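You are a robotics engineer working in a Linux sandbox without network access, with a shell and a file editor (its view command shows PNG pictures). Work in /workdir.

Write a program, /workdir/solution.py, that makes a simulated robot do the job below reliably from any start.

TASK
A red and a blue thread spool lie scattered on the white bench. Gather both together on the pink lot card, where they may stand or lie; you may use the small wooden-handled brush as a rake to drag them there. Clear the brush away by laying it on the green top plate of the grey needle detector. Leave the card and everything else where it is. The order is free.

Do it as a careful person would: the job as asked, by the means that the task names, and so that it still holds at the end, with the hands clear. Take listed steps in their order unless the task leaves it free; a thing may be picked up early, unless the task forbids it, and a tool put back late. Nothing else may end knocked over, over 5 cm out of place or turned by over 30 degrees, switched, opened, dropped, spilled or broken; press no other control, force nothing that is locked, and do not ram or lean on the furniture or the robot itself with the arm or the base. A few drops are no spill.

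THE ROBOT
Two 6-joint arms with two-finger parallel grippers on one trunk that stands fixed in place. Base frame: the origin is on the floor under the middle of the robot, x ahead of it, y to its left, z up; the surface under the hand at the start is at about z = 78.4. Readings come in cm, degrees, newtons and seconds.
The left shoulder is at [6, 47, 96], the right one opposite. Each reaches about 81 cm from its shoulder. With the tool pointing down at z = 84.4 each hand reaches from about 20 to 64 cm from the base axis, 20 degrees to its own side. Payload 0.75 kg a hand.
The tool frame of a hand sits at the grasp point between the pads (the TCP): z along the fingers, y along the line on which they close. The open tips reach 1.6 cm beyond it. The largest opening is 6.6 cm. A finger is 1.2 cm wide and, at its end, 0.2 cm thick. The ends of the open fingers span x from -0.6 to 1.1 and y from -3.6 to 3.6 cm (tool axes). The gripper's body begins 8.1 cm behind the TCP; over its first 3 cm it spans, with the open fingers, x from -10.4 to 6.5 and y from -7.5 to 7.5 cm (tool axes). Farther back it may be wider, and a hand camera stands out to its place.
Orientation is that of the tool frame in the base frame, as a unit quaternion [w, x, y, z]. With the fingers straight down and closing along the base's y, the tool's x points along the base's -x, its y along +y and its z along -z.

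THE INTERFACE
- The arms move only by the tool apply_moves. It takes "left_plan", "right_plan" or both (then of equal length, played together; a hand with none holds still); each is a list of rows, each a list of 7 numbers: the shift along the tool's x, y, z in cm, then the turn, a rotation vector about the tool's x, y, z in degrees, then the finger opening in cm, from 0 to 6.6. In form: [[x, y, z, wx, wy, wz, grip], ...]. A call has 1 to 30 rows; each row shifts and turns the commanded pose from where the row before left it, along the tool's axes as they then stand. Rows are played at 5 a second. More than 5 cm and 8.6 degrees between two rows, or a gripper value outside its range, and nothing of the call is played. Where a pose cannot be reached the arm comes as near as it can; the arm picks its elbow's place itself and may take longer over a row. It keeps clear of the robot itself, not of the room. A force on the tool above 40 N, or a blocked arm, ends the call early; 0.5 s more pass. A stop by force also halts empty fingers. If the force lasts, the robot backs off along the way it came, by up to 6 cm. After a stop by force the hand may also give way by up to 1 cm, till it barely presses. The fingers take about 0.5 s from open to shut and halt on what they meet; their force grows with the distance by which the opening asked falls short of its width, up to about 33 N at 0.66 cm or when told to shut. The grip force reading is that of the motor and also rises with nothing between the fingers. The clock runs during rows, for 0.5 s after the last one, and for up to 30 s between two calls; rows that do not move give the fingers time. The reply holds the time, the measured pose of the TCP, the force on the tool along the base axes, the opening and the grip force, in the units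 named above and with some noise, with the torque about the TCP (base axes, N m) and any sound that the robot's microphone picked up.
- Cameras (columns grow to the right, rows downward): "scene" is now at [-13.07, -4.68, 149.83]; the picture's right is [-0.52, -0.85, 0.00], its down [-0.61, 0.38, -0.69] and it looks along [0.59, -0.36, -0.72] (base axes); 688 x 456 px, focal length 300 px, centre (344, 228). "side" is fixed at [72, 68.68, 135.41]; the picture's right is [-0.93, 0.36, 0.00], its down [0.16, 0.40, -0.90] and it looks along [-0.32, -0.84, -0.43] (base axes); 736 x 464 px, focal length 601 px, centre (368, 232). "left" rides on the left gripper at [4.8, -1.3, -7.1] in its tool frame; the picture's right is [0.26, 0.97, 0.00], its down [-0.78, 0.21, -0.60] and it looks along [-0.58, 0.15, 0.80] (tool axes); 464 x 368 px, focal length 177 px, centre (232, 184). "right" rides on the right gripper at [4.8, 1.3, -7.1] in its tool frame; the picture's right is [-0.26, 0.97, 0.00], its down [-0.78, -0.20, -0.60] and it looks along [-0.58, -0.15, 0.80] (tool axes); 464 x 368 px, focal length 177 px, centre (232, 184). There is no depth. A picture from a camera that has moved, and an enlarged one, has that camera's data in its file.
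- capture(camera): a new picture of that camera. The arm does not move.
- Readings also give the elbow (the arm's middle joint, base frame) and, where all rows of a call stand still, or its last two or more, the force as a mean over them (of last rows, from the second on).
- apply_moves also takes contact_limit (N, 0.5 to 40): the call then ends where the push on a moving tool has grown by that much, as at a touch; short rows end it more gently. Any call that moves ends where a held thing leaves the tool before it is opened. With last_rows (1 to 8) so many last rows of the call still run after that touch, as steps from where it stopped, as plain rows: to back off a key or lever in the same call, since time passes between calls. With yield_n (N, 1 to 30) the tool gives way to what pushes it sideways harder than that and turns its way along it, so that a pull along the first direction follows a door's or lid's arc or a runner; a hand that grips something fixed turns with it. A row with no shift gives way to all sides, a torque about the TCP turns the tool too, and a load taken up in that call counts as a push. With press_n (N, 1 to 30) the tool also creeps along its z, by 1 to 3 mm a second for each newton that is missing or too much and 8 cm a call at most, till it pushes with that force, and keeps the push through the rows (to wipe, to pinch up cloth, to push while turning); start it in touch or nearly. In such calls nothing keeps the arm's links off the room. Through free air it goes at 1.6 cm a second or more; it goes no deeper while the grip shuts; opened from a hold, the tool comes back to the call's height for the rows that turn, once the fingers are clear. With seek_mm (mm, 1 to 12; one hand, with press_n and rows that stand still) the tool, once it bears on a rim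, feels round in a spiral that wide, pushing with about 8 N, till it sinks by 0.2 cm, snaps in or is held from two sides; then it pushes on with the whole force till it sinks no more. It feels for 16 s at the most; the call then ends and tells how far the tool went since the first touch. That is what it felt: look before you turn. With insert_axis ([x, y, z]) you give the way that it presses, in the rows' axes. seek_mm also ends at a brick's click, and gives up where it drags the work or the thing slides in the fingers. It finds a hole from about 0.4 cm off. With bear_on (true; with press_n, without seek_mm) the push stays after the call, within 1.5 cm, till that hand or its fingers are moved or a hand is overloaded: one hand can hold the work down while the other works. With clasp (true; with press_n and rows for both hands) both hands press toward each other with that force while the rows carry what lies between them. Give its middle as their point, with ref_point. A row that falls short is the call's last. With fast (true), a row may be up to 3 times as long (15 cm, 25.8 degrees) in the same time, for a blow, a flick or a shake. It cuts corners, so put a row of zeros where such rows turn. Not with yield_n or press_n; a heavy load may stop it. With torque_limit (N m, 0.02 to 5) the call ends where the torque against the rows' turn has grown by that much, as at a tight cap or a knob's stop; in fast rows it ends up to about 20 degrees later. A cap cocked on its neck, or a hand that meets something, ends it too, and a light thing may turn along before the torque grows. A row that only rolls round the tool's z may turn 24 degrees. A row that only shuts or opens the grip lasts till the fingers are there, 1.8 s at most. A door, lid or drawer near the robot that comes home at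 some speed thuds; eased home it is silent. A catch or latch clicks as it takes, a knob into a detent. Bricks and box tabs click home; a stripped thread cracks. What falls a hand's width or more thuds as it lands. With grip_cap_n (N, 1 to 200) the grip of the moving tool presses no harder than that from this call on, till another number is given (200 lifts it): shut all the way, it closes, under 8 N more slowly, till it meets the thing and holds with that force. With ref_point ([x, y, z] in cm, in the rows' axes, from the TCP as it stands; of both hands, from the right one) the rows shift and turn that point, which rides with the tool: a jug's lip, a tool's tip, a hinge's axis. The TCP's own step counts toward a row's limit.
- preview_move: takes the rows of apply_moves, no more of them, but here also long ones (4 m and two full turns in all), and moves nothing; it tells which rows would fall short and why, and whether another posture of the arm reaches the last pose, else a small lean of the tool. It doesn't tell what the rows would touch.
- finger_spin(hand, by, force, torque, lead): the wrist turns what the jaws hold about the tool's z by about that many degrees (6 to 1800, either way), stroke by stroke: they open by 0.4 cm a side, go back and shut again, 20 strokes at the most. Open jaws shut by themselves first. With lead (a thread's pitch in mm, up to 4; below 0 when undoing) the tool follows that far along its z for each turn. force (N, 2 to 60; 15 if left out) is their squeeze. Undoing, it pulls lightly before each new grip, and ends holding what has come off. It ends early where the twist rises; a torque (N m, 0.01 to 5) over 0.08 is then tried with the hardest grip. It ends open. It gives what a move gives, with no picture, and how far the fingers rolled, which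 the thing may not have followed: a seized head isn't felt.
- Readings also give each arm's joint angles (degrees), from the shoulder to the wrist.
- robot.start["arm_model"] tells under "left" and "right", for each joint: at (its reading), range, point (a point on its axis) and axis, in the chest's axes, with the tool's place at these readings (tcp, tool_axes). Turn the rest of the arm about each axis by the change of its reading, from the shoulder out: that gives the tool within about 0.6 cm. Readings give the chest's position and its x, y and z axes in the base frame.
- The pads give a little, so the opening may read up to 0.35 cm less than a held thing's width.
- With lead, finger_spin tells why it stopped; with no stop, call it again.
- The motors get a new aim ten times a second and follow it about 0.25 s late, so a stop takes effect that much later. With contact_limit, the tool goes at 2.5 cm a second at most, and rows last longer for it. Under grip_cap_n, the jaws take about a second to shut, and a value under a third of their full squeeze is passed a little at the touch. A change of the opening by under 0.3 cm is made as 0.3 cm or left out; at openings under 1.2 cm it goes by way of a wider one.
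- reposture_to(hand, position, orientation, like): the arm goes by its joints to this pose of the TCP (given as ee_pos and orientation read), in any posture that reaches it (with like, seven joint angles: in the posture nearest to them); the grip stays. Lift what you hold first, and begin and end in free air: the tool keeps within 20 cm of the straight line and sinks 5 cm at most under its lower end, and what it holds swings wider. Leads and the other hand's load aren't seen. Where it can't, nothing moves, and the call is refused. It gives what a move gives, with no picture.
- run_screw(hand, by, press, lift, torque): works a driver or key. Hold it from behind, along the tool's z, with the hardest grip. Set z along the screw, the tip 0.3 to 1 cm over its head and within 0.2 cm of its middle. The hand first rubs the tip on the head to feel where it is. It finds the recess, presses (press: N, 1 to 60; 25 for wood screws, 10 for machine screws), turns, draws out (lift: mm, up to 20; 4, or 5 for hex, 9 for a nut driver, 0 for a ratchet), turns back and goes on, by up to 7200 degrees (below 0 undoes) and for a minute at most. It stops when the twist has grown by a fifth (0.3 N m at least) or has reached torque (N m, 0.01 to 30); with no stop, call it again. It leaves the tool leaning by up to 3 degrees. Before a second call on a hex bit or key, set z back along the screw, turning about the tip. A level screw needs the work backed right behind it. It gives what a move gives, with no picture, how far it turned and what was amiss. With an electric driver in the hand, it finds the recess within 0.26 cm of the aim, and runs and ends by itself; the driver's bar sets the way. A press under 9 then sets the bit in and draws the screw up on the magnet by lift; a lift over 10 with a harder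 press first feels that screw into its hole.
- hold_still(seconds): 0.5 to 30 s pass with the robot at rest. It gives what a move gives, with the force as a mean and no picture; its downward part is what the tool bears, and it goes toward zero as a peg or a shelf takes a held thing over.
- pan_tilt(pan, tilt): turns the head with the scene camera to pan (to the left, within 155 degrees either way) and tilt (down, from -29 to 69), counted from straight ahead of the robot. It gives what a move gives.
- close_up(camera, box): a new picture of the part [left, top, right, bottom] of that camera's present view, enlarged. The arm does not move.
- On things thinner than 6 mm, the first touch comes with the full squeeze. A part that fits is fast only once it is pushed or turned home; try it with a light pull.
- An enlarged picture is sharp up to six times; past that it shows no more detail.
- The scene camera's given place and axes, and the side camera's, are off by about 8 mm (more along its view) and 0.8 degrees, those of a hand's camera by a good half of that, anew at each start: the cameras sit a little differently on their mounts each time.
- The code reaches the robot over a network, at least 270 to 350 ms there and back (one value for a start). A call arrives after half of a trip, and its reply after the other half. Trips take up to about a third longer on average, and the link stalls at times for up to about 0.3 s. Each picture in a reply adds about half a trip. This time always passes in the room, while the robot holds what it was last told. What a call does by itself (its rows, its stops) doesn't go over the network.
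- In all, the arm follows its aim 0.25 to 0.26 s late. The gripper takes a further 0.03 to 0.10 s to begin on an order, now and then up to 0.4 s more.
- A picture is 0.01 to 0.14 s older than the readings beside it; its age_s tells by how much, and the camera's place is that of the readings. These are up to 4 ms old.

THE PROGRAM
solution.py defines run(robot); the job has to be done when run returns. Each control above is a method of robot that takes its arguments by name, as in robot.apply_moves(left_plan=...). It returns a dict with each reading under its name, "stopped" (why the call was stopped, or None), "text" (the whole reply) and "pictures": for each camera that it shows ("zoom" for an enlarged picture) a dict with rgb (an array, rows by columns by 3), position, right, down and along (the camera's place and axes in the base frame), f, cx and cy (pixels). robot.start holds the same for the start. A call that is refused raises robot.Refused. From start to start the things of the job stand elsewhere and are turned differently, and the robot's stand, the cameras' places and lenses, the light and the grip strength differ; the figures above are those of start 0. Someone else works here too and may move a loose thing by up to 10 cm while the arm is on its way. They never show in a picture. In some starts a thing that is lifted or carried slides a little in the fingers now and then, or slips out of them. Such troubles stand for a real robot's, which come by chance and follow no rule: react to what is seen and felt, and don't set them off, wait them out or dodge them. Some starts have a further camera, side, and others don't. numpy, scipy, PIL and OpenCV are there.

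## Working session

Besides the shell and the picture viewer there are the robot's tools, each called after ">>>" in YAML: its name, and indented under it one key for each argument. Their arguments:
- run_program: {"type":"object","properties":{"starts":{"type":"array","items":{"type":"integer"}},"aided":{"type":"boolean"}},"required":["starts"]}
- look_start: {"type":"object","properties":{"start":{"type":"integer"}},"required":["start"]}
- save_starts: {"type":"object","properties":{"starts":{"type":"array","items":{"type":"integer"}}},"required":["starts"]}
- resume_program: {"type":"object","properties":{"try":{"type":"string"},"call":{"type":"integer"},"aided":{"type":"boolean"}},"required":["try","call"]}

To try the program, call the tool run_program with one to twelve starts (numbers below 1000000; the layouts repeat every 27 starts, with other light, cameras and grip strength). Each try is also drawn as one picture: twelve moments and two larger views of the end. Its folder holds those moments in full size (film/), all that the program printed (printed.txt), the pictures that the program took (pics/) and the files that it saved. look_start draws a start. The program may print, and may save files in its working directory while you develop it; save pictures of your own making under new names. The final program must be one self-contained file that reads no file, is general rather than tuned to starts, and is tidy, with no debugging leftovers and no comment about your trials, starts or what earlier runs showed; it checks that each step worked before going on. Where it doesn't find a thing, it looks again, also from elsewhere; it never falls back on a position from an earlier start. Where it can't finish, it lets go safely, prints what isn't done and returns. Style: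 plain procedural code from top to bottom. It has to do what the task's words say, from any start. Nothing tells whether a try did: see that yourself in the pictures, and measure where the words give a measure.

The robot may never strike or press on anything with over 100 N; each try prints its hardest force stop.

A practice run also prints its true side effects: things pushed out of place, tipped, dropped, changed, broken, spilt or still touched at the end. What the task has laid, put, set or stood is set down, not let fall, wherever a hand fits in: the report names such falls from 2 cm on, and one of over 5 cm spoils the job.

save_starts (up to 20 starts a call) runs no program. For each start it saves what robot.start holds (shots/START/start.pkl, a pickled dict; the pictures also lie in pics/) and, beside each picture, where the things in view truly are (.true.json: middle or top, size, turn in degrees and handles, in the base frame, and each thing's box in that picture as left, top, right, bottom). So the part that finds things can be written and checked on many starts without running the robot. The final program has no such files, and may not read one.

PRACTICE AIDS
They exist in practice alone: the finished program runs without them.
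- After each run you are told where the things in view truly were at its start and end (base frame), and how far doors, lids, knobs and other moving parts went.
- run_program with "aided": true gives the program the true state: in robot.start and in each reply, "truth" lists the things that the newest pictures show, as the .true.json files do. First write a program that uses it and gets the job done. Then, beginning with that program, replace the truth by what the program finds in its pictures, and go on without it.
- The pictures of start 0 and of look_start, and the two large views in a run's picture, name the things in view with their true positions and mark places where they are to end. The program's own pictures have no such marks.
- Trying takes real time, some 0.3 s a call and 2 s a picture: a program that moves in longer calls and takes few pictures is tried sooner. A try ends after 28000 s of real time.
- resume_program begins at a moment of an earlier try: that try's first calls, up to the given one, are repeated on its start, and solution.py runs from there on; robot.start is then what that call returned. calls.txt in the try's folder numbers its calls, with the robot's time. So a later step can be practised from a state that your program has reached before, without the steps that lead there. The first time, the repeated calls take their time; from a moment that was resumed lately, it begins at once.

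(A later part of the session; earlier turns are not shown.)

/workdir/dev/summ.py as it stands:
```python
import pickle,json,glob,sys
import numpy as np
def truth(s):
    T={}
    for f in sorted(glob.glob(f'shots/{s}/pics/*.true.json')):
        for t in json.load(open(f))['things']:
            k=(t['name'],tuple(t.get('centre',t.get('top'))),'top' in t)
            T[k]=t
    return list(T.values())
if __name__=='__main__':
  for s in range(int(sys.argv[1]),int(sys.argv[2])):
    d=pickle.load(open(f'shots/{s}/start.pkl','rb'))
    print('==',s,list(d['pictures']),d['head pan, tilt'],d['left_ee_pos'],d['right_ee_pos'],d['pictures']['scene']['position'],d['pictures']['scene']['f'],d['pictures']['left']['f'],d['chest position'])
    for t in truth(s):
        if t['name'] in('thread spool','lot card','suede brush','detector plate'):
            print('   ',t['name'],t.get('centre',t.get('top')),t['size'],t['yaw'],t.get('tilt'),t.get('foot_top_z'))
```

```bash
cd /workdir; python3 dev/summ.py 20 40; cat > dev/mont.py <<'E'
import sys,cv2,numpy as np
out=sys.argv[1]; cols=int(sys.argv[2]); sc=float(sys.argv[3]); fs=sys.argv[4:]
ims=[]
for f in fs:
    im=cv2.imread(f); im=cv2.resize(im,None,fx=sc,fy=sc,interpolation=cv2.INTER_AREA if sc<1 else cv2.INTER_CUBIC)
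    cv2.putText(im,'/'.join(f.split('/')[-3:]).replace('pics/',''),(3,14),0,0.5,(0,255,255),1); ims.append(im)
h=max(i.shape[0] for i in ims); w=max(i.shape[1] for i in ims)
rows=(len(ims)+cols-1)//cols
M=np.zeros((rows*h,cols*w,3),np.uint8)
for k,i in enumerate(ims): M[k//cols*h:k//cols*h+i.shape[0],k%cols*w:k%cols*w+i.shape[1]]=i
cv2.imwrite(out,M)
E
python3 dev/mont.py /tmp/m1.png 3 0.9 shots/{1,2,3,4,5,6,7,8,9}/pics/000_scene.png
```

```text
== 20 ['scene', 'right', 'left', 'side'] [-34.3, 53.5] [39.61, 47.03, 106.02] [31.34, -44.61, 106.38] [-14.1   -4.49 148.91] 312.0 176.8 [-0.0, -0.0, 96.01]
    thread spool [46.6, 1.4, 79.2] [2.8, 2.8, 4.3] -168.0 0 [77.1, 81.4]
    lot card [47.0, -25.1, 77.1] [12.0, 7.0] -66.0 None None
    thread spool [35.7, -13.7, 79.2] [2.8, 2.8, 4.3] 172.0 0 [77.1, 81.4]
    suede brush [39.6, -54.5, 78.5] [16.0, 3.2, 2.8] -86.0 0 [77.1, 79.9]
    detector plate [79.2, -39.6, 85.2] [38.0, 19.0] -88.0 None None
    lot card [47.0, -25.1, 77.1] [12.7, 7.6, 0.1] -63.0 0 [77.1, 77.1]
== 21 ['scene', 'right', 'left', 'side'] [-13.7, 51.4] [28.24, 6.63, 106.97] [35.2, -22.63, 105.78] [-12.71  -1.94 149.21] 326.6 176.8 [-0.0, -0.02, 96.0]
    thread spool [43.6, 19.1, 79.5] [2.8, 2.8, 4.3] -42.0 0 [77.3, 81.6]
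    lot card [39.2, -3.4, 77.4] [12.0, 7.0] 86.0 None None
    thread spool [29.5, 10.4, 79.5] [2.8, 2.8, 4.3] -23.0 0 [77.3, 81.6]
    suede brush [41.8, -38.6, 78.7] [16.0, 3.2, 2.8] -75.0 0 [77.3, 80.1]
    detector plate [77.6, -18.7, 85.4] [38.0, 19.0] -88.0 None None
    lot card [39.2, -3.4, 77.3] [12.7, 7.6, 0.1] 89.0 0 [77.3, 77.4]
== 22 ['scene', 'right', 'left', 'side'] [-6.3, 50.4] [40.83, 57.16, 99.72] [32.41, -38.98, 112.69] [-12.43  -0.91 149.35] 316.7 176.8 [-0.02, 0.01, 96.01]
    thread spool [58.2, -11.1, 79.7] [2.8, 2.8, 4.3] -150.0 0 [77.5, 81.8]
    lot card [48.2, -20.5, 77.6] [12.0, 7.0] 59.0 None None
    thread spool [68.2, -18.4, 79.7] [2.8, 2.8, 4.3] -123.0 0 [77.5, 81.8]
    suede brush [52.7, -44.6, 78.9] [16.0, 3.2, 2.8] -177.0 0 [77.5, 80.3]
    detector plate [78.2, -57.4, 85.7] [38.0, 19.0] -130.0 None None
    lot card [48.2, -20.5, 77.5] [12.7, 7.6, 0.1] 62.0 0 [77.5, 77.6]
== 23 ['scene', 'right', 'left', 'side'] [-9.4, 42.9] [33.99, 9.92, 104.63] [34.78, -23.19, 104.42] [-11.76  -1.48 150.49] 286.5 176.8 [0.0, 0.01, 96.0]
    thread spool [39.6, 9.6, 80.4] [2.8, 2.8, 4.3] -170.0 0 [78.3, 82.6]
    lot card [27.1, -7.3, 78.3] [12.0, 7.0] -58.0 None None
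    thread spool [30.1, 4.5, 80.4] [2.8, 2.8, 4.3] -156.0 0 [78.3, 82.6]
    suede brush [28.2, -30.7, 79.7] [16.0, 3.2, 2.8] 75.0 0 [78.3, 81.1]
    detector plate [74.5, -18.5, 86.4] [38.0, 19.0] -86.0 None None
    lot card [27.1, -7.3, 78.3] [12.7, 7.6, 0.1] -55.0 0 [78.3, 78.3]
== 24 ['scene', 'right', 'left', 'side'] [-2.6, 46.0] [33.71, 10.9, 104.95] [36.02, -21.17, 103.38] [-11.93  -0.39 150.01] 334.3 176.8 [-0.01, -0.0, 95.99]
    thread spool [39.9, 24.6, 79.3] [2.8, 2.8, 4.3] 107.0 0 [77.2, 81.5]
    lot card [39.2, 2.1, 77.2] [12.0, 7.0] -13.0 None None
    thread spool [26.1, -2.4, 79.3] [2.8, 2.8, 4.3] -110.0 0 [77.2, 81.5]
    suede brush [36.5, -29.6, 78.6] [16.0, 3.2, 2.8] -59.0 0 [77.2, 80.0]
    detector plate [73.7, -16.7, 85.3] [38.0, 19.0] -91.0 None None
    lot card [39.2, 2.1, 77.2] [12.7, 7.6, 0.1] -10.0 0 [77.2, 77.2]
== 25 ['scene', 'right', 'left', 'side'] [-12.6, 53.8] [33.5, 11.47, 101.76] [31.5, -16.2, 106.52] [-12.94  -1.74 148.87] 336.3 176.8 [0.0, -0.0, 95.98]
    thread spool [27.0, 18.2, 80.3] [2.8, 2.8, 4.3] 58.0 0 [78.1, 82.4]
    lot card [35.5, -0.7, 78.2] [12.0, 7.0] 157.0 None None
    thread spool [39.7, 12.1, 80.3] [2.8, 2.8, 4.3] -38.0 0 [78.1, 82.4]
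    suede brush [28.4, -34.1, 79.5] [16.0, 3.2, 2.8] -66.0 0 [78.1, 80.9]
    detector plate [73.7, -18.1, 86.3] [38.0, 19.0] -91.0 None None
    lot card [35.5, -0.7, 78.2] [12.7, 7.6, 0.1] 160.0 0 [78.1, 78.2]
== 26 ['scene', 'right', 'left', 'side'] [-32.0, 44.0] [35.25, 3.58, 100.96] [38.0, -29.02, 104.56] [-13.1   -4.75 150.32] 287.7 176.8 [-0.0, -0.02, 96.0]
    thread spool [40.0, 10.1, 79.5] [2.8, 2.8, 4.3] -1.0 0 [77.3, 81.6]
    lot card [28.5, -4.6, 77.4] [12.0, 7.0] 93.0 None None
    thread spool [38.5, 2.7, 79.5] [2.8, 2.8, 4.3] 46.0 0 [77.3, 81.6]
    suede brush [32.3, -33.3, 78.7] [16.0, 3.2, 2.8] -58.0 0 [77.3, 80.1]
    detector plate [75.1, -21.1, 85.5] [38.0, 19.0] -92.0 None None
    lot card [28.5, -4.6, 77.4] [12.7, 7.6, 0.1] 96.0 0 [77.3, 77.4]
== 27 ['scene', 'right', 'left', 'side'] [-15.5, 43.5] [34.54, 7.77, 102.42] [33.61, -24.98, 110.52] [-12.02  -2.41 150.4 ] 343.7 176.8 [-0.01, 0.0, 96.01]
    thread spool [42.3, 7.4, 80.9] [2.8, 2.8, 4.3] 151.0 0 [78.8, 83.1]
    lot card [40.5, -7.4, 78.8] [12.0, 7.0] -76.0 None None
    thread spool [29.5, 3.2, 80.9] [2.8, 2.8, 4.3] -90.0 0 [78.8, 83.1]
    suede brush [30.3, -40.7, 80.2] [16.0, 3.2, 2.8] 19.0 0 [78.8, 81.6]
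    detector plate [77.0, -24.6, 86.9] [38.0, 19.0] -90.0 None None
    lot card [40.5, -7.4, 78.8] [12.7, 7.6, 0.1] -73.0 0 [78.8, 78.8]
== 28 ['scene', 'right', 'left', 'side'] [-5.2, 47.1] [34.01, 10.01, 103.35] [36.88, -19.69, 103.31] [-12.07  -0.79 149.85] 330.3 176.8 [0.01, 0.01, 96.0]
    thread spool [38.0, 17.6, 79.7] [2.8, 2.8, 4.3] 59.0 0 [77.6, 81.9]
    lot card [42.9, 4.3, 77.6] [12.0, 7.0] -55.0 None None
    thread spool [34.2, -4.3, 79.7] [2.8, 2.8, 4.3] 88.0 0 [77.6, 81.9]
    suede brush [27.8, -25.1, 79.0] [16.0, 3.2, 2.8] 94.0 0 [77.6, 80.4]
    detector plate [76.2, -17.9, 85.7] [38.0, 19.0] -93.0 None None
    lot card [42.9, 4.3, 77.6] [12.7, 7.6, 0.1] -52.0 0 [77.6, 77.6]
== 29 ['scene', 'right', 'left', 'side'] [-3.2, 47.9] [31.47, 16.36, 109.9] [26.74, -11.25, 107.6] [-12.12  -0.46 149.72] 353.2 176.8 [-0.0, -0.01, 96.0]
    thread spool [61.5, 26.0, 80.1] [2.8, 2.8, 4.3] -83.0 0 [78.0, 82.3]
    lot card [50.7, 4.6, 78.0] [12.0, 7.0] -52.0 None None
    thread spool [57.0, 14.5, 80.1] [2.8, 2.8, 4.3] -34.0 0 [78.0, 82.3]
    suede brush [35.6, -9.3, 79.4] [16.0, 3.2, 2.8] -142.0 0 [78.0, 80.8]
    detector plate [77.1, -21.6, 86.1] [38.0, 19.0] -129.0 None None
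    lot card [50.7, 4.6, 78.0] [12.7, 7.6, 0.1] -49.0 0 [78.0, 78.0]
== 30 ['scene', 'right', 'left', 'side'] [19.3, 50.6] [30.21, 36.95, 105.04] [28.97, 0.77, 101.3] [-12.86   2.75 149.32] 291.4 176.8 [-0.0, -0.01, 96.01]
    thread spool [29.4, 56.4, 80.0] [2.8, 2.8, 4.3] -43.0 0 [77.8, 82.1]
    lot card [46.2, 35.3, 77.9] [12.0, 7.0] 99.0 None None
    thread spool [36.0, 50.8, 80.0] [2.8, 2.8, 4.3] -15.0 0 [77.8, 82.1]
    suede brush [46.1, 10.5, 79.2] [16.0, 3.2, 2.8] -29.0 0 [77.8, 80.6]
    detector plate [78.3, 28.5, 85.9] [38.0, 19.0] -83.0 None None
    lot card [46.2, 35.3, 77.8] [12.7, 7.6, 0.1] 102.0 0 [77.8, 77.9]
== 31 ['scene', 'right', 'left', 'side'] [20.5, 35.2] [36.91, 42.22, 112.1] [39.52, -47.03, 103.57] [-11.66   3.38 151.76] 315.8 176.8 [0.01, -0.0, 96.0]
    thread spool [38.8, 72.3, 80.4] [2.8, 2.8, 4.3] -51.0 0 [78.3, 82.6]
    lot card [33.2, 50.7, 78.4] [12.0, 7.0] -138.0 None None
    thread spool [45.2, 54.7, 80.4] [2.8, 2.8, 4.3] -121.0 0 [78.3, 82.6]
    suede brush [52.3, 22.5, 79.7] [16.0, 3.2, 2.8] 52.0 0 [78.3, 81.1]
    detector plate [79.4, 32.4, 86.4] [38.0, 19.0] -85.0 None None
    lot card [33.2, 50.7, 78.3] [12.7, 7.6, 0.1] -135.0 0 [78.3, 78.4]
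== 32 ['scene', 'right', 'left', 'side'] [-5.8, 50.4] [34.78, 6.59, 103.21] [29.92, -19.0, 110.52] [-12.41  -0.84 149.35] 342.0 176.8 [0.02, -0.0, 95.99]
    thread spool [51.2, 7.3, 79.7] [2.8, 2.8, 4.3] 46.0 0 [77.5, 81.8]
    lot card [32.6, -12.9, 77.6] [12.0, 7.0] 174.0 None None
    thread spool [43.4, 2.7, 79.7] [2.8, 2.8, 4.3] 66.0 0 [77.5, 81.8]
    suede brush [29.2, -26.7, 78.9] [16.0, 3.2, 2.8] -114.0 0 [77.5, 80.3]
    detector plate [76.4, -22.2, 85.7] [38.0, 19.0] -96.0 None None
    lot card [32.6, -12.9, 77.5] [12.7, 7.6, 0.1] 177.0 0 [77.5, 77.6]
== 33 ['scene', 'right', 'left', 'side'] [-8.4, 47.0] [39.53, 47.06, 105.88] [28.27, -40.92, 106.21] [-12.12  -1.27 149.85] 261.8 176.8 [-0.02, 0.01, 96.01]
    thread spool [48.3, -2.6, 80.9] [2.8, 2.8, 4.3] -174.0 0 [78.8, 83.1]
    lot card [35.3, -34.2, 78.8] [12.0, 7.0] -118.0 None None
    thread spool [26.9, -4.6, 80.9] [2.8, 2.8, 4.3] -98.0 0 [78.8, 83.1]
    suede brush [36.9, -49.2, 80.2] [16.0, 3.2, 2.8] -17.0 0 [78.8, 81.6]
    detector plate [77.8, -38.7, 86.9] [38.0, 19.0] -93.0 None None
    lot card [35.3, -34.2, 78.8] [12.7, 7.6, 0.1] -115.0 0 [78.8, 78.8]
== 34 ['scene', 'right', 'left', 'side'] [-15.7, 47.9] [34.74, 6.95, 103.55] [34.82, -23.2, 109.04] [-12.43  -2.32 149.72] 309.6 176.8 [0.01, -0.01, 96.0]
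    thread spool [35.0, 2.5, 79.7] [2.8, 2.8, 4.3] -158.0 0 [77.5, 81.8]
    lot card [41.1, -18.4, 77.6] [12.0, 7.0] -88.0 None None
    thread spool [33.1, 19.0, 79.7] [2.8, 2.8, 4.3] -48.0 0 [77.5, 81.8]
    suede brush [38.9, -34.4, 78.9] [16.0, 3.2, 2.8] 166.0 0 [77.5, 80.3]
    detector plate [75.0, -16.1, 85.7] [38.0, 19.0] -89.0 None None
    lot card [41.1, -18.4, 77.5] [12.7, 7.6, 0.1] -85.0 0 [77.5, 77.6]
== 35 ['scene', 'right', 'left', 'side'] [-14.7, 44.9] [33.41, 11.86, 101.86] [37.3, -18.95, 101.85] [-12.12  -2.25 150.17] 276.1 176.8 [-0.01, 0.01, 96.0]
    thread spool [50.0, 5.3, 80.3] [2.8, 2.8, 4.3] -175.0 0 [78.1, 82.4]
    lot card [40.1, -0.8, 78.2] [12.0, 7.0] 63.0 None None
    thread spool [28.3, 16.6, 80.3] [2.8, 2.8, 4.3] -132.0 0 [78.1, 82.4]
    suede brush [30.2, -18.1, 79.5] [16.0, 3.2, 2.8] -92.0 0 [78.1, 80.9]
    detector plate [74.9, -12.8, 86.3] [38.0, 19.0] -93.0 None None
    lot card [40.1, -0.8, 78.2] [12.7, 7.6, 0.1] 66.0 0 [78.1, 78.2]
== 36 ['scene', 'right', 'left', 'side'] [38.0, 48.3] [31.88, 48.07, 103.94] [39.55, -47.01, 103.58] [-13.97   5.26 149.66] 262.1 176.8 [-0.0, -0.0, 96.01]
    thread spool [47.5, 70.4, 79.4] [2.8, 2.8, 4.3] 45.0 0 [77.3, 81.6]
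    lot card [35.5, 44.4, 77.3] [12.0, 7.0] -131.0 None None
    thread spool [24.9, 62.4, 79.4] [2.8, 2.8, 4.3] -120.0 0 [77.3, 81.6]
    suede brush [37.3, 26.1, 78.7] [16.0, 3.2, 2.8] 10.0 0 [77.3, 80.1]
    detector plate [79.4, 31.6, 85.4] [38.0, 19.0] -86.0 None None
    lot card [35.5, 44.4, 77.3] [12.7, 7.6, 0.1] -128.0 0 [77.3, 77.3]
== 37 ['scene', 'right', 'left', 'side'] [30.7, 37.3] [36.22, 38.38, 111.86] [28.87, 2.75, 101.26] [-12.52   4.85 151.4 ] 310.6 176.8 [-0.01, -0.01, 95.99]
    thread spool [37.9, 72.2, 79.9] [2.8, 2.8, 4.3] -167.0 0 [77.8, 82.1]
    lot card [32.4, 33.7, 77.8] [12.0, 7.0] -104.0 None None
    thread spool [35.7, 60.5, 79.9] [2.8, 2.8, 4.3] 155.0 0 [77.8, 82.1]
    suede brush [45.8, 16.7, 79.2] [16.0, 3.2, 2.8] 80.0 0 [77.8, 80.6]
    detector plate [81.0, 33.2, 85.9] [38.0, 19.0] -84.0 None None
    lot card [32.4, 33.7, 77.8] [12.7, 7.6, 0.1] -101.0 0 [77.8, 77.8]
== 38 ['scene', 'right', 'left', 'side'] [-13.7, 52.7] [34.99, 5.31, 101.39] [31.54, -16.14, 109.19] [-12.85  -1.91 149.03] 354.7 176.8 [-0.0, 0.02, 96.0]
    thread spool [51.3, 22.2, 80.0] [2.8, 2.8, 4.3] -10.0 0 [77.9, 82.2]
    lot card [37.2, -0.2, 77.9] [12.0, 7.0] -2.0 None None
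    thread spool [35.6, 7.5, 80.0] [2.8, 2.8, 4.3] 94.0 0 [77.9, 82.2]
    suede brush [41.4, -35.8, 79.3] [16.0, 3.2, 2.8] -34.0 0 [77.9, 80.7]
    detector plate [77.6, -20.3, 86.0] [38.0, 19.0] -95.0 None None
    lot card [37.2, -0.2, 77.9] [12.7, 7.6, 0.1] 1.0 0 [77.9, 77.9]
== 39 ['scene', 'right', 'left', 'side'] [-7.5, 45.7] [34.47, 7.94, 101.07] [34.49, -23.73, 109.71] [-11.97  -1.14 150.05] 283.4 176.8 [-0.01, 0.01, 96.0]
    thread spool [46.0, 14.4, 79.7] [2.8, 2.8, 4.3] 118.0 0 [77.5, 81.8]
    lot card [31.5, -8.2, 77.6] [12.0, 7.0] 161.0 None None
    thread spool [37.3, 1.9, 79.7] [2.8, 2.8, 4.3] -95.0 0 [77.5, 81.8]
    suede brush [47.5, -29.6, 78.9] [16.0, 3.2, 2.8] 149.0 0 [77.5, 80.3]
    detector plate [74.9, -20.5, 85.6] [38.0, 19.0] -92.0 None None
    lot card [31.5, -8.2, 77.5] [12.7, 7.6, 0.1] 164.0 0 [77.5, 77.6]
```

View /tmp/m1.png

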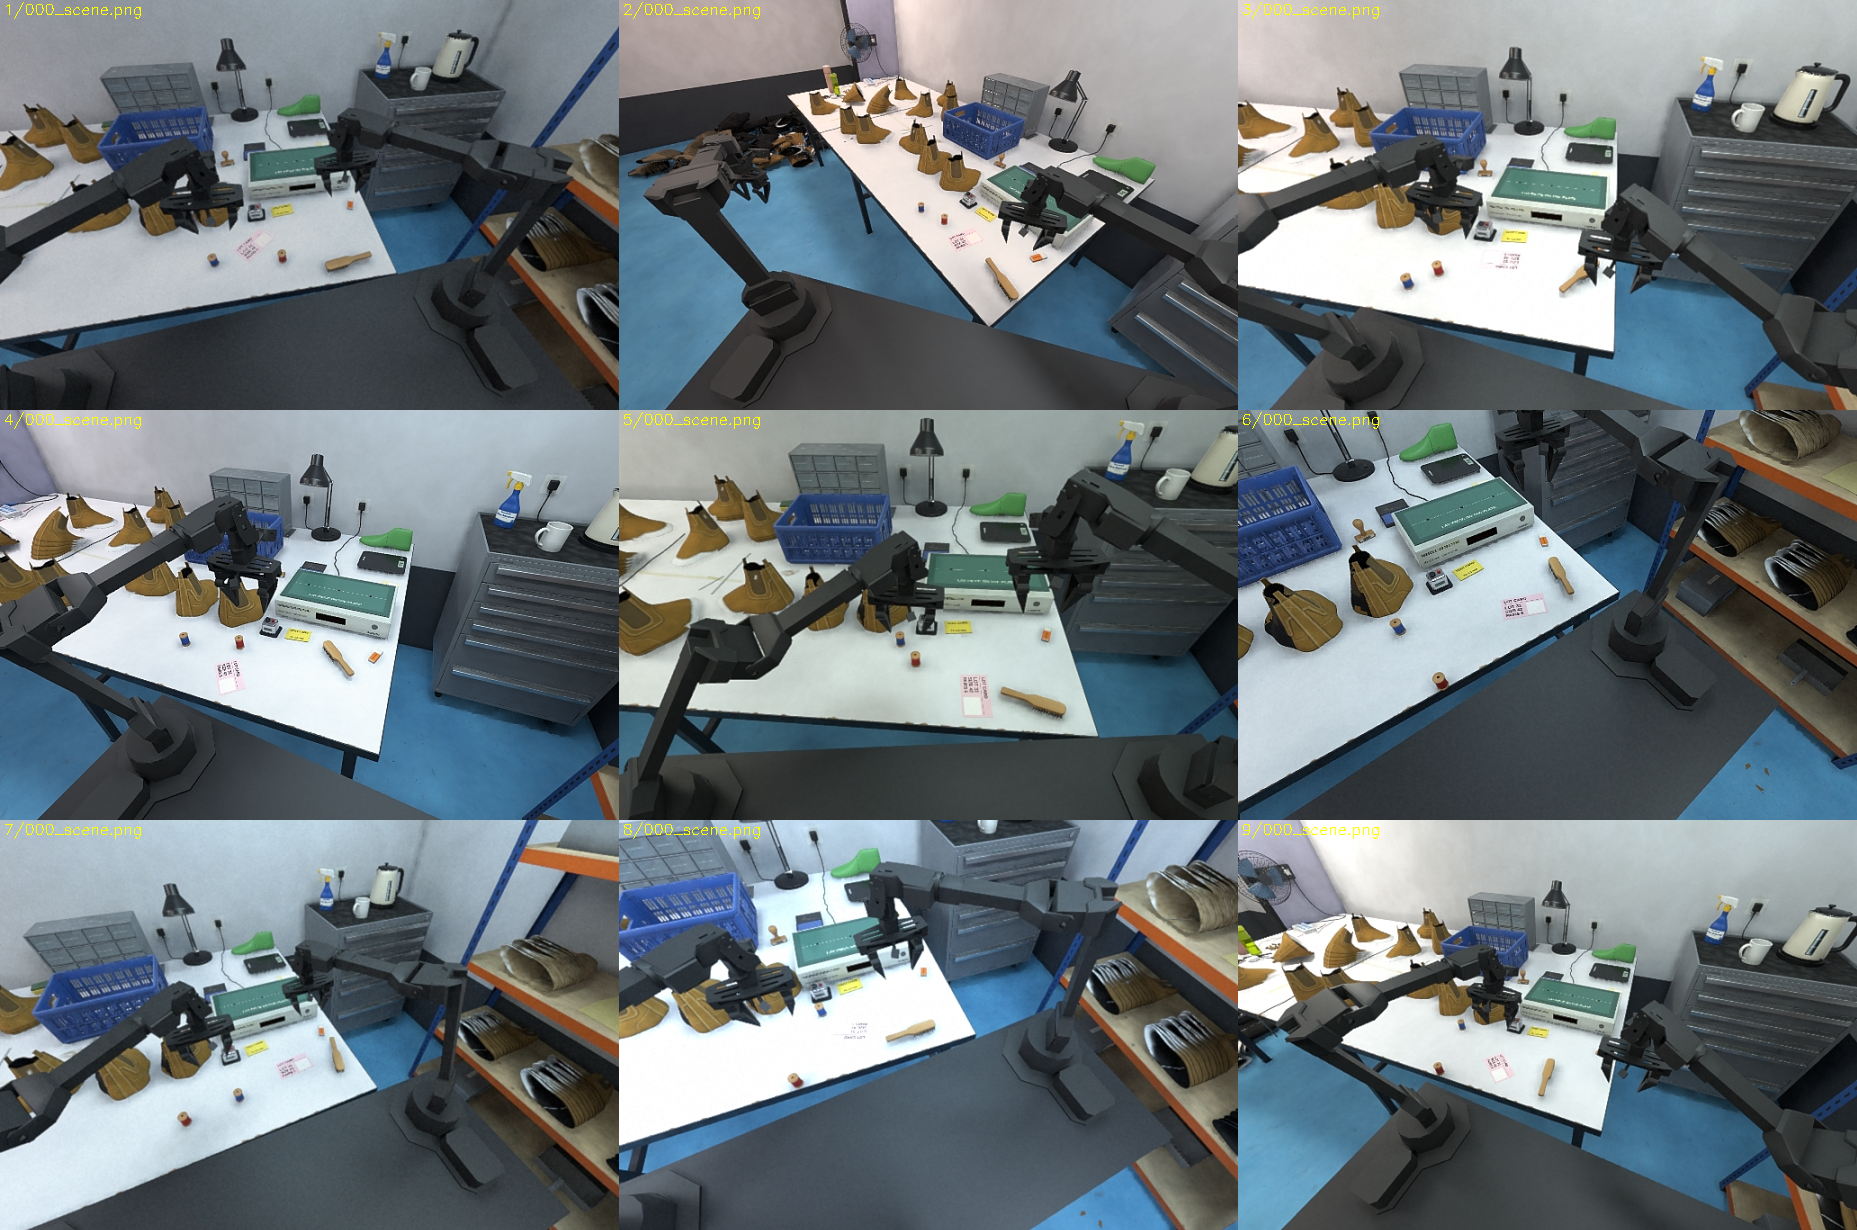

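```bash
cd /workdir; python3 dev/mont.py /tmp/m1.png 3 0.9 shots/{10,11,12,13,14,15,16,17,18}/pics/000_scene.png;python3 dev/mont.py /tmp/m2.png 3 0.9 shots/{19,20,21,22,23,24,25,26,29}/pics/000_scene.png; python3 dev/mont.py /tmp/m3.png 4 1 shots/{1,3,4,8,9,13}/pics/000_{left,right}.png
```

```text
(no output)
```

View /tmp/m2.png

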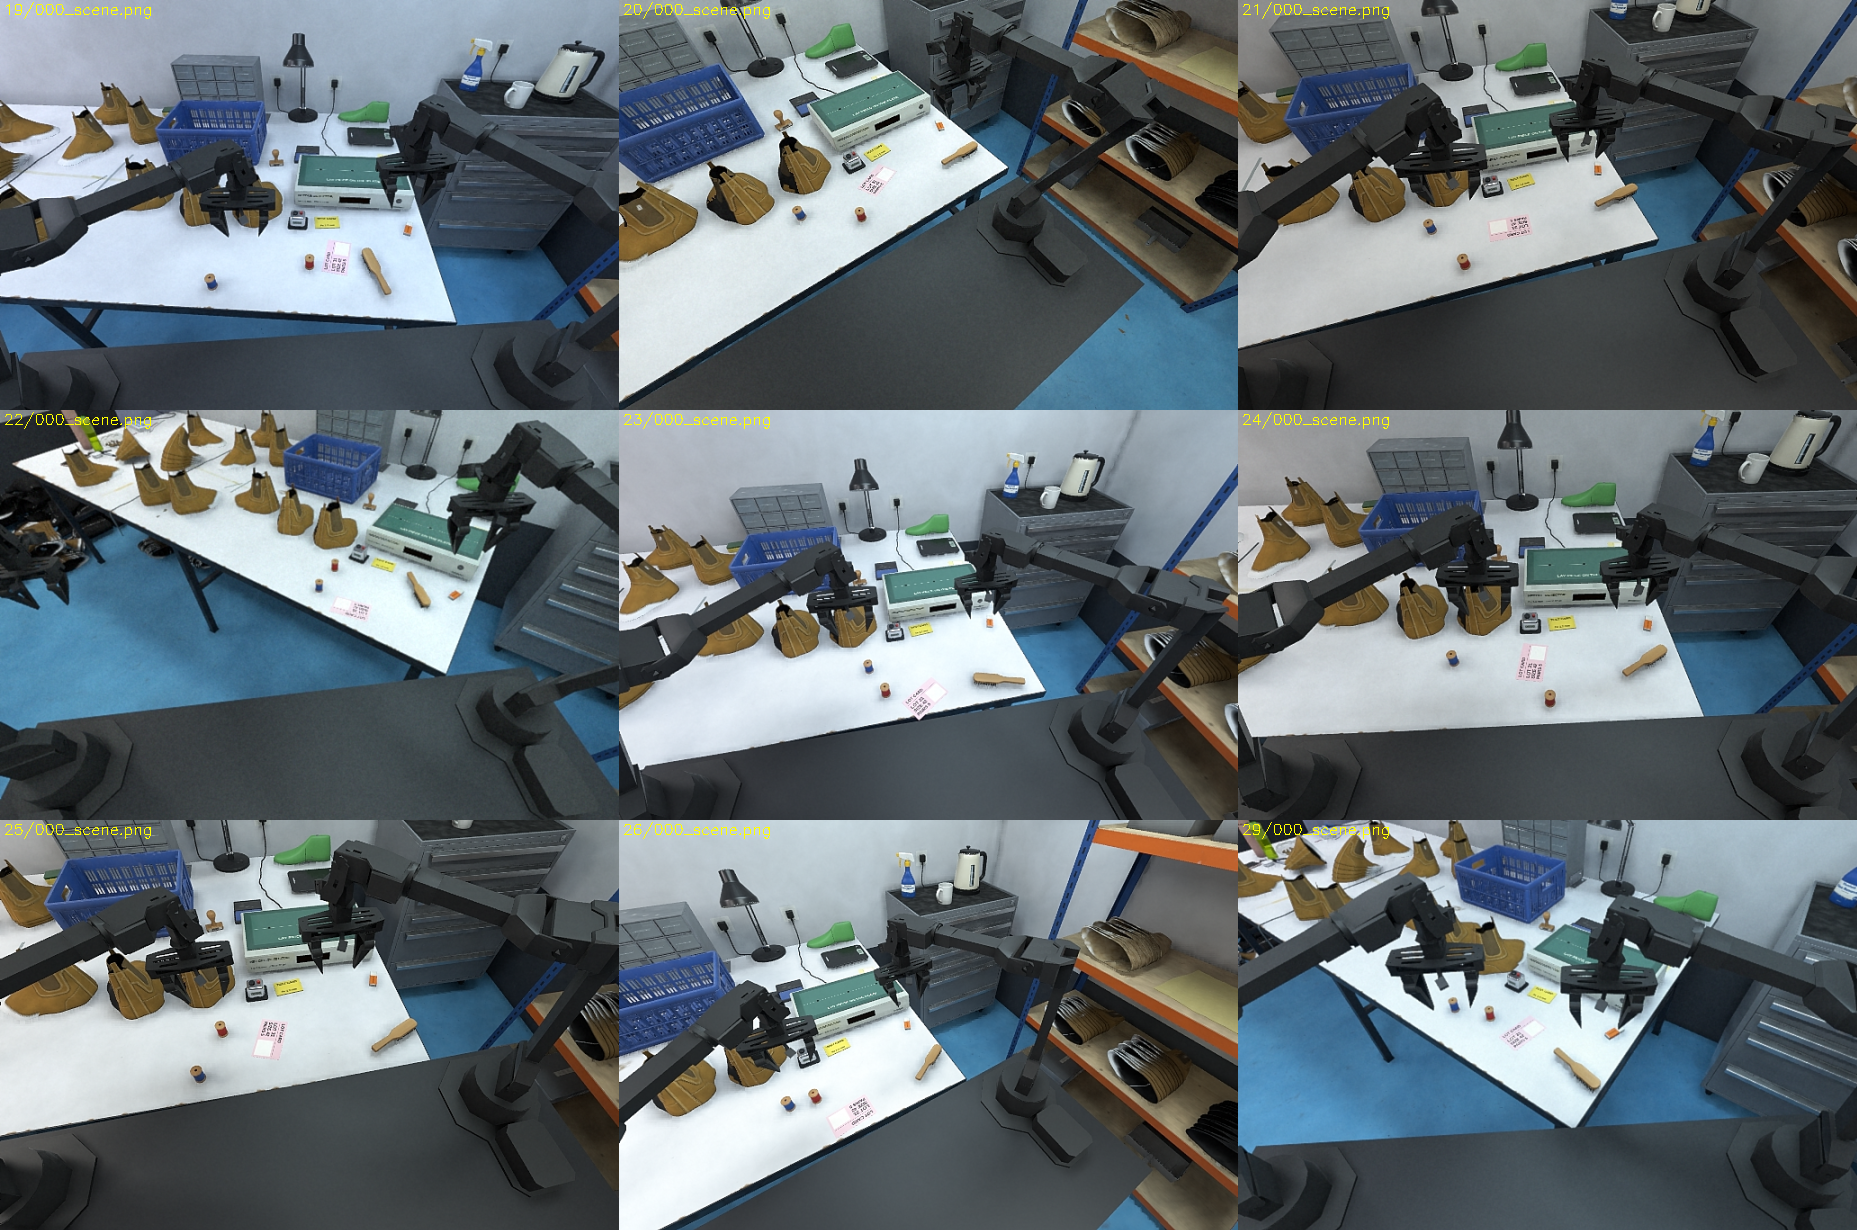

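View /tmp/m3.png

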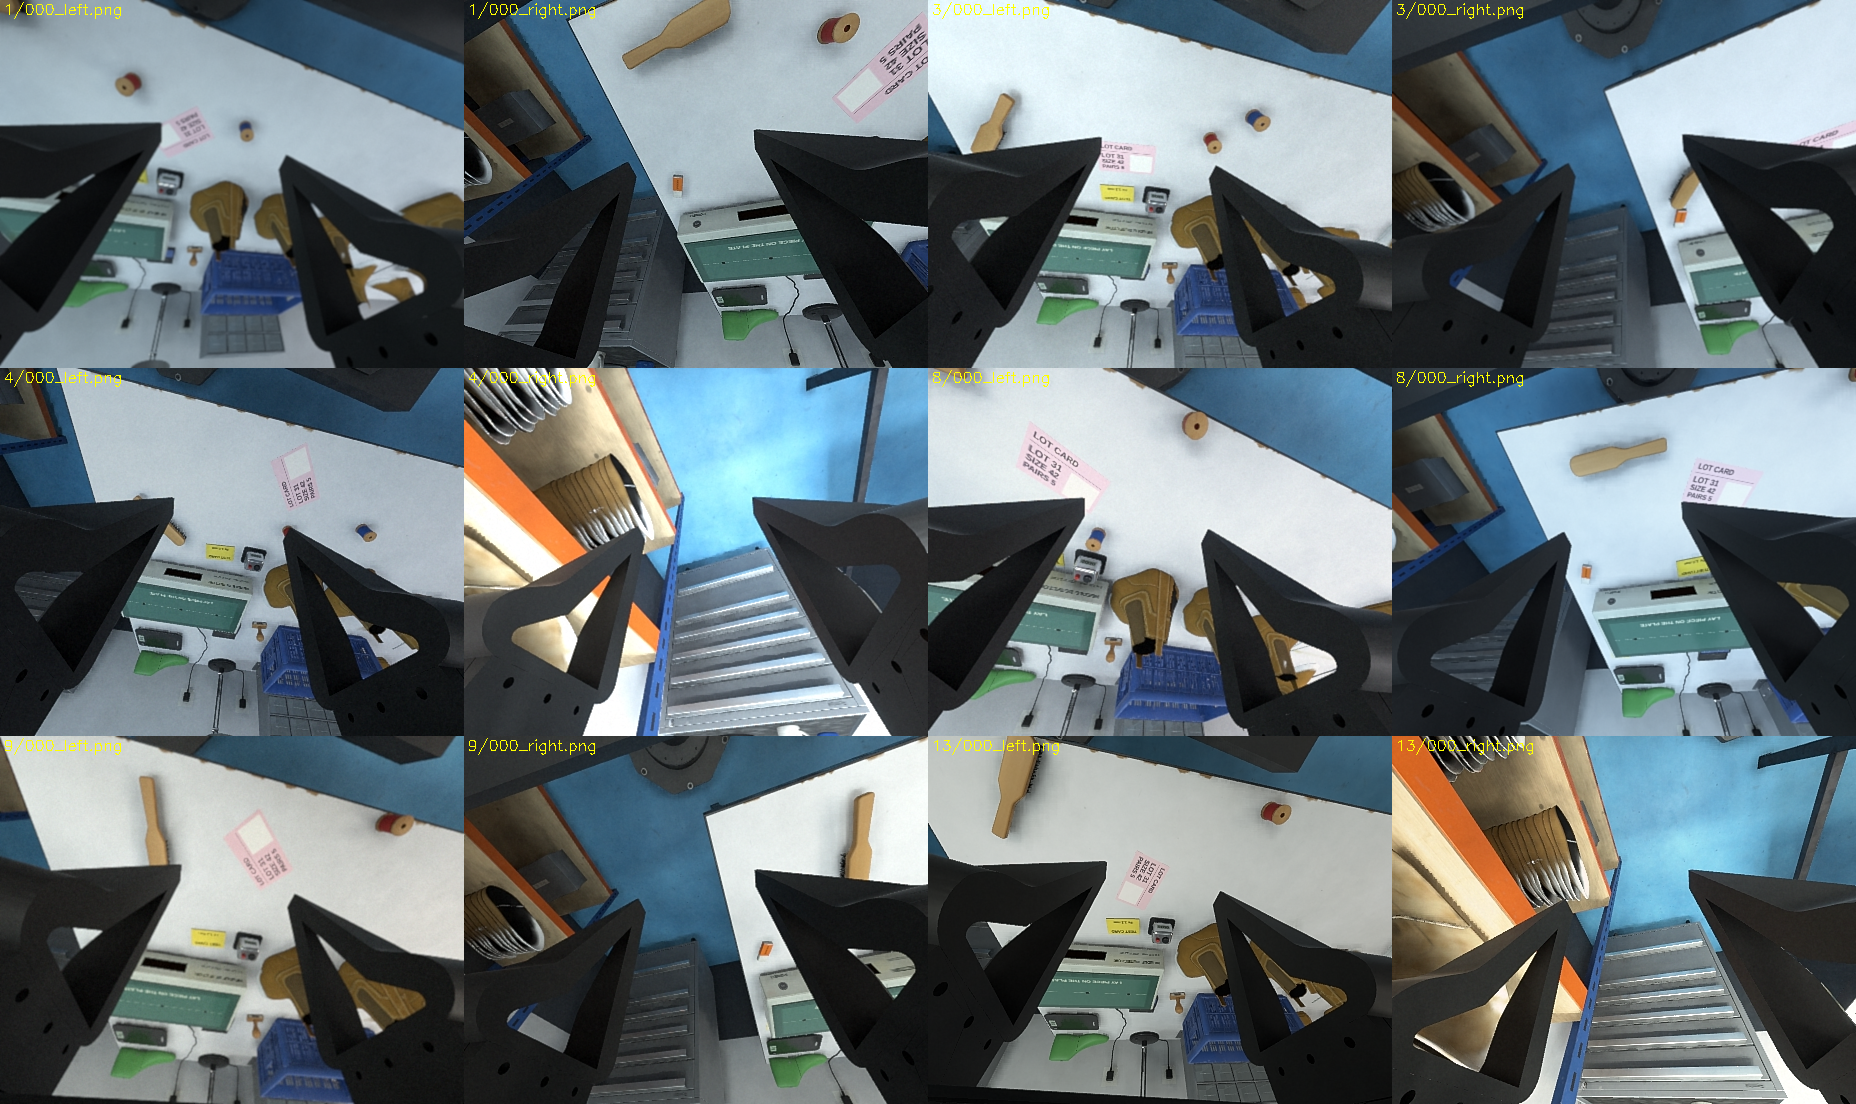

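```bash
cd /workdir; cat > solution.py <<'E'
import numpy as np, pickle, time
from scipy.spatial.transform import Rotation as Rot
def proj(p,X):
    d=np.asarray(X,float)-p['position']; z=d@p['along']
    return np.array([p['cx']+p['f']*(d@p['right'])/z,p['cy']+p['f']*(d@p['down'])/z])
def run(robot):
    s=robot.start
    print([a for a in dir(robot) if not a.startswith('_')])
    print(s.get('truth'))
    for cam,X,h in (('scene',[42.3,7.4,80.5],40),('scene',[30.3,-40.7,80],40),('side',[30.3,-40.7,80],40),('side',[35,5,80],40),('side',[35,7,112],100),('side',[60,8,86],110),('scene',[45,-10,78],110)):
        u,v=proj(s['pictures'][cam],X)
        r=robot.close_up(camera=cam,box=[int(u-1.5*h),int(v-h),int(u+1.5*h),min(int(v+h),455)])
        print({k:{a:(b if a!='rgb' else b.shape) for a,b in p.items()} for k,p in r['pictures'].items()}, list(r))
    print(r['text'])
    def show(r,tag):
        print(tag,r['time'],r['left_ee_pos'],r['left_orientation'],r['left_wrist_force'],r['left_joint angles'],r['stopped'],list(r['pictures']))
    r=robot.apply_moves(left_plan=[[0,0,0,0,0,0,6.6]]); show(r,'zero'); print(r['text'])
    r=robot.apply_moves(left_plan=[[0,2.5,0,0,0,0,6.6]]*4); show(r,'y+10')
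    r=robot.apply_moves(left_plan=[[0,0,0,0,0,0,6.6]]*3); show(r,'zero')
    r=robot.apply_moves(left_plan=[[0,0,-2.5,0,0,0,6.6]]*2); show(r,'up5')
    r=robot.apply_moves(left_plan=[[0,0,0,0,0,0,6.6]]*3); show(r,'zero')
    r=robot.apply_moves(left_plan=[[0,0,2.5,0,0,0,6.6]]*2); show(r,'down5')
    for i in range(4):
        r=robot.apply_moves(left_plan=[[0,0,-.2,0,0,0,6.6]]); show(r,'up.2')
    for i in range(4):
        r=robot.apply_moves(left_plan=[[.2,0,0,0,0,0,6.6]]); show(r,'x-.2')
    r=robot.preview_move(left_plan=[[-20,0,0,0,0,0,6.6],[-20,0,0,0,0,0,6.6]]); print(r)
    r=robot.preview_move(left_plan=[[-2,0,0,0,0,0,6.6]]); print(r)
    r=robot.reposture_to(hand='left',position=[30,45,118],orientation=[0,0,1,0]); show(r,'repost'); print(r['text'])
    r=robot.reposture_to(hand='right',position=[30,-45,118],orientation=[0,0,1,0]); show(r,'repost')
    r=robot.pan_tilt(pan=0,tilt=50); show(r,'pan'); print(r['text'])
    r=robot.capture(camera='scene'); print(r['text'],list(r))
E
```

```text
(no output)
```

>>> run_program:
  starts: [0]
  aided: true

```text
start 0: the program ran to its end; ended at 25 s after 27 calls; force stops 0; side effects: none; picture: runs/003_start0/film.png
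truly, at the start (base frame, cm): thread spool middle [42.3, 7.4, 80.5], turned 151.0 degrees; lot card top [40.5, -7.4, 78.4], turned -76.0 degrees; thread spool middle [29.5, 3.2, 80.5], turned -90.0 degrees; suede brush middle [30.3, -40.7, 79.8], turned 19.0 degrees; detector plate top [77.0, -24.6, 86.5], turned -90.0 degrees; lot card middle [40.5, -7.4, 78.4], turned -73.0 degrees; count key middle [54.8, -6.8, 83.5], slid to -0.0 (shut 0.0, open 0.5); zero key middle [54.9, -8.8, 83.5], slid to -0.0 (shut 0.0, open 0.5); single boot upper from beside the counter middle [60.6, 8.2, 85.0]; tally counter middle [54.8, -7.6, 80.8], turned -89.0 degrees; eraser middle [55.3, -45.1, 79.0], turned -19.0 degrees; detector power key middle [64.3, -40.7, 83.3], slid to -0.0 (shut 0.0, open 0.2); detector test card middle [56.1, -17.5, 78.6], turned -83.0 degrees; single boot upper from before the crate middle [59.6, 28.0, 85.0]
truly, at the end (base frame, cm): thread spool middle [42.3, 7.4, 80.5], turned 151.0 degrees; lot card top [40.5, -7.4, 78.4], turned -76.0 degrees; thread spool middle [29.5, 3.2, 80.5], turned -90.0 degrees; suede brush middle [30.3, -40.7, 79.8], turned 19.0 degrees; detector plate top [77.0, -24.6, 86.5], turned -90.0 degrees
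truly, parts that move: count key slides from 0 (shut) to 5 (open) mm: -0 at the start, -0 to -0 on the way, -0 at the end; zero key slides from 0 (shut) to 5 (open) mm: -0 at the start, -0 to -0 on the way, -0 at the end; detector power key slides from 0 (shut) to 2 (open) mm: -0 at the start, -0 to -0 on the way, -0 at the end
ntre': [64.3, -40.7, 83.3], 'handles': [[64.2, -40.7, 83.3]], 'moves': 'slides', 'axis': [1.0, 0.01, 0.0], 'now': -0.0, 'shut_open': [0.0, 0.2]}, {'name': 'zero key', 'centre': [54.9, -8.8, 83.5], 'handles': [[54.9, -8.8, 84.0]], 'moves': 'slides', 'axis': [0.0, 0.0, -1.0], 'now': -0.0, 'shut_open': [0.0, 0.5]}, {'name': 'detector test card', 'centre': [56.1, -17.5, 78.6], 'size': [8.5, 5.4, 0.5], 'yaw': -83.0, 'tilt': 0, 'foot_top_z': [78.4, 78.9]}, {'name': 'tally counter', 'centre': [54.8, -7.6, 80.8], 'size': [6.8, 6.0, 4.8], 'yaw': -89.0, 'tilt': 0, 'foot_top_z': [78.4, 83.2]}], 'pictures': {}}
repost 21.1 [30.64, 44.77, 117.46] [-0.008, 0.0, 1.0, 0.001] [11.8, -1.7, 7.9] [5.2, -16.6, 0.0, 85.1, 0.0, 112.4, 5.2] None []
time: 21.1
left_ee_pos: [30.64, 44.77, 117.46]
left_orientation: [-0.008, 0.0, 1.0, 0.001]
left_wrist_force: [11.8, -1.7, 7.9]
left_torque: [-0.14, -0.42, 0.0]
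left_finger_gap: 6.61
left_grasp_force: 0.0
left_joint angles: [5.2, -16.6, 0.0, 85.1, 0.0, 112.4, 5.2]
left_elbow: [3.12, 47.28, 126.51]
right_ee_pos: [35.68, -34.26, 106.23]
right_orientation: [-0.004, 0.001, 1.0, -0.001]
right_wrist_force: [3.0, 1.8, 4.1]
right_torque: [-0.23, 0.31, -0.02]
right_finger_gap: 6.61
right_grasp_force: 0.0
right_joint angles: [23.2, -6.6, 0.0, 97.2, 0.1, 89.9, 23.2]
right_elbow: [8.3, -45.98, 126.49]
chest position: [0.01, -0.0, 96.02]
chest axes: [[1.0, 0.0001, 0.0], [-0.0001, 1.0, 0.0], [0.0, 0.0, 1.0]]
head pan, tilt: [-31.6, 46.0]
repost 22.5 [30.62, 44.81, 117.46] [-0.009, -0.001, 1.0, 0.001] [10.8, -2.1, 8.2] [5.1, -16.6, 0.0, 85.1, 0.0, 112.5, 5.1] None []
pan 24.2 [30.6, 44.88, 117.45] [-0.009, 0.0, 1.0, 0.001] [11.4, -3.0, 7.7] [5.0, -16.6, 0.0, 85.2, 0.0, 112.5, 5.0] None []
time: 24.2
left_ee_pos: [30.6, 44.88, 117.45]
left_orientation: [-0.009, 0.0, 1.0, 0.001]
left_wrist_force: [11.4, -3.0, 7.7]
left_torque: [-0.1, -0.43, 0.01]
left_finger_gap: 6.61
left_grasp_force: 0.1
left_joint angles: [5.0, -16.6, 0.0, 85.2, 0.0, 112.5, 5.0]
left_elbow: [3.11, 47.32, 126.51]
right_ee_pos: [30.45, -44.88, 117.11]
right_orientation: [-0.015, -0.001, 1.0, -0.001]
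right_wrist_force: [1.0, 0.0, -8.2]
right_torque: [0.1, -0.44, 0.05]
right_finger_gap: 6.61
right_grasp_force: 0.1
right_joint angles: [4.9, -16.7, 0.0, 85.9, 0.1, 112.5, 4.8]
right_elbow: [3.1, -47.2, 126.4]
chest position: [0.01, -0.0, 96.02]
chest axes: [[1.0, 0.0, 0.0], [0.0, 1.0, 0.0], [0.0, 0.0, 1.0]]
head pan, tilt: [0.0, 50.0]
taken ['stopped', 'text', 'taken', 'truth', 'pictures']
```

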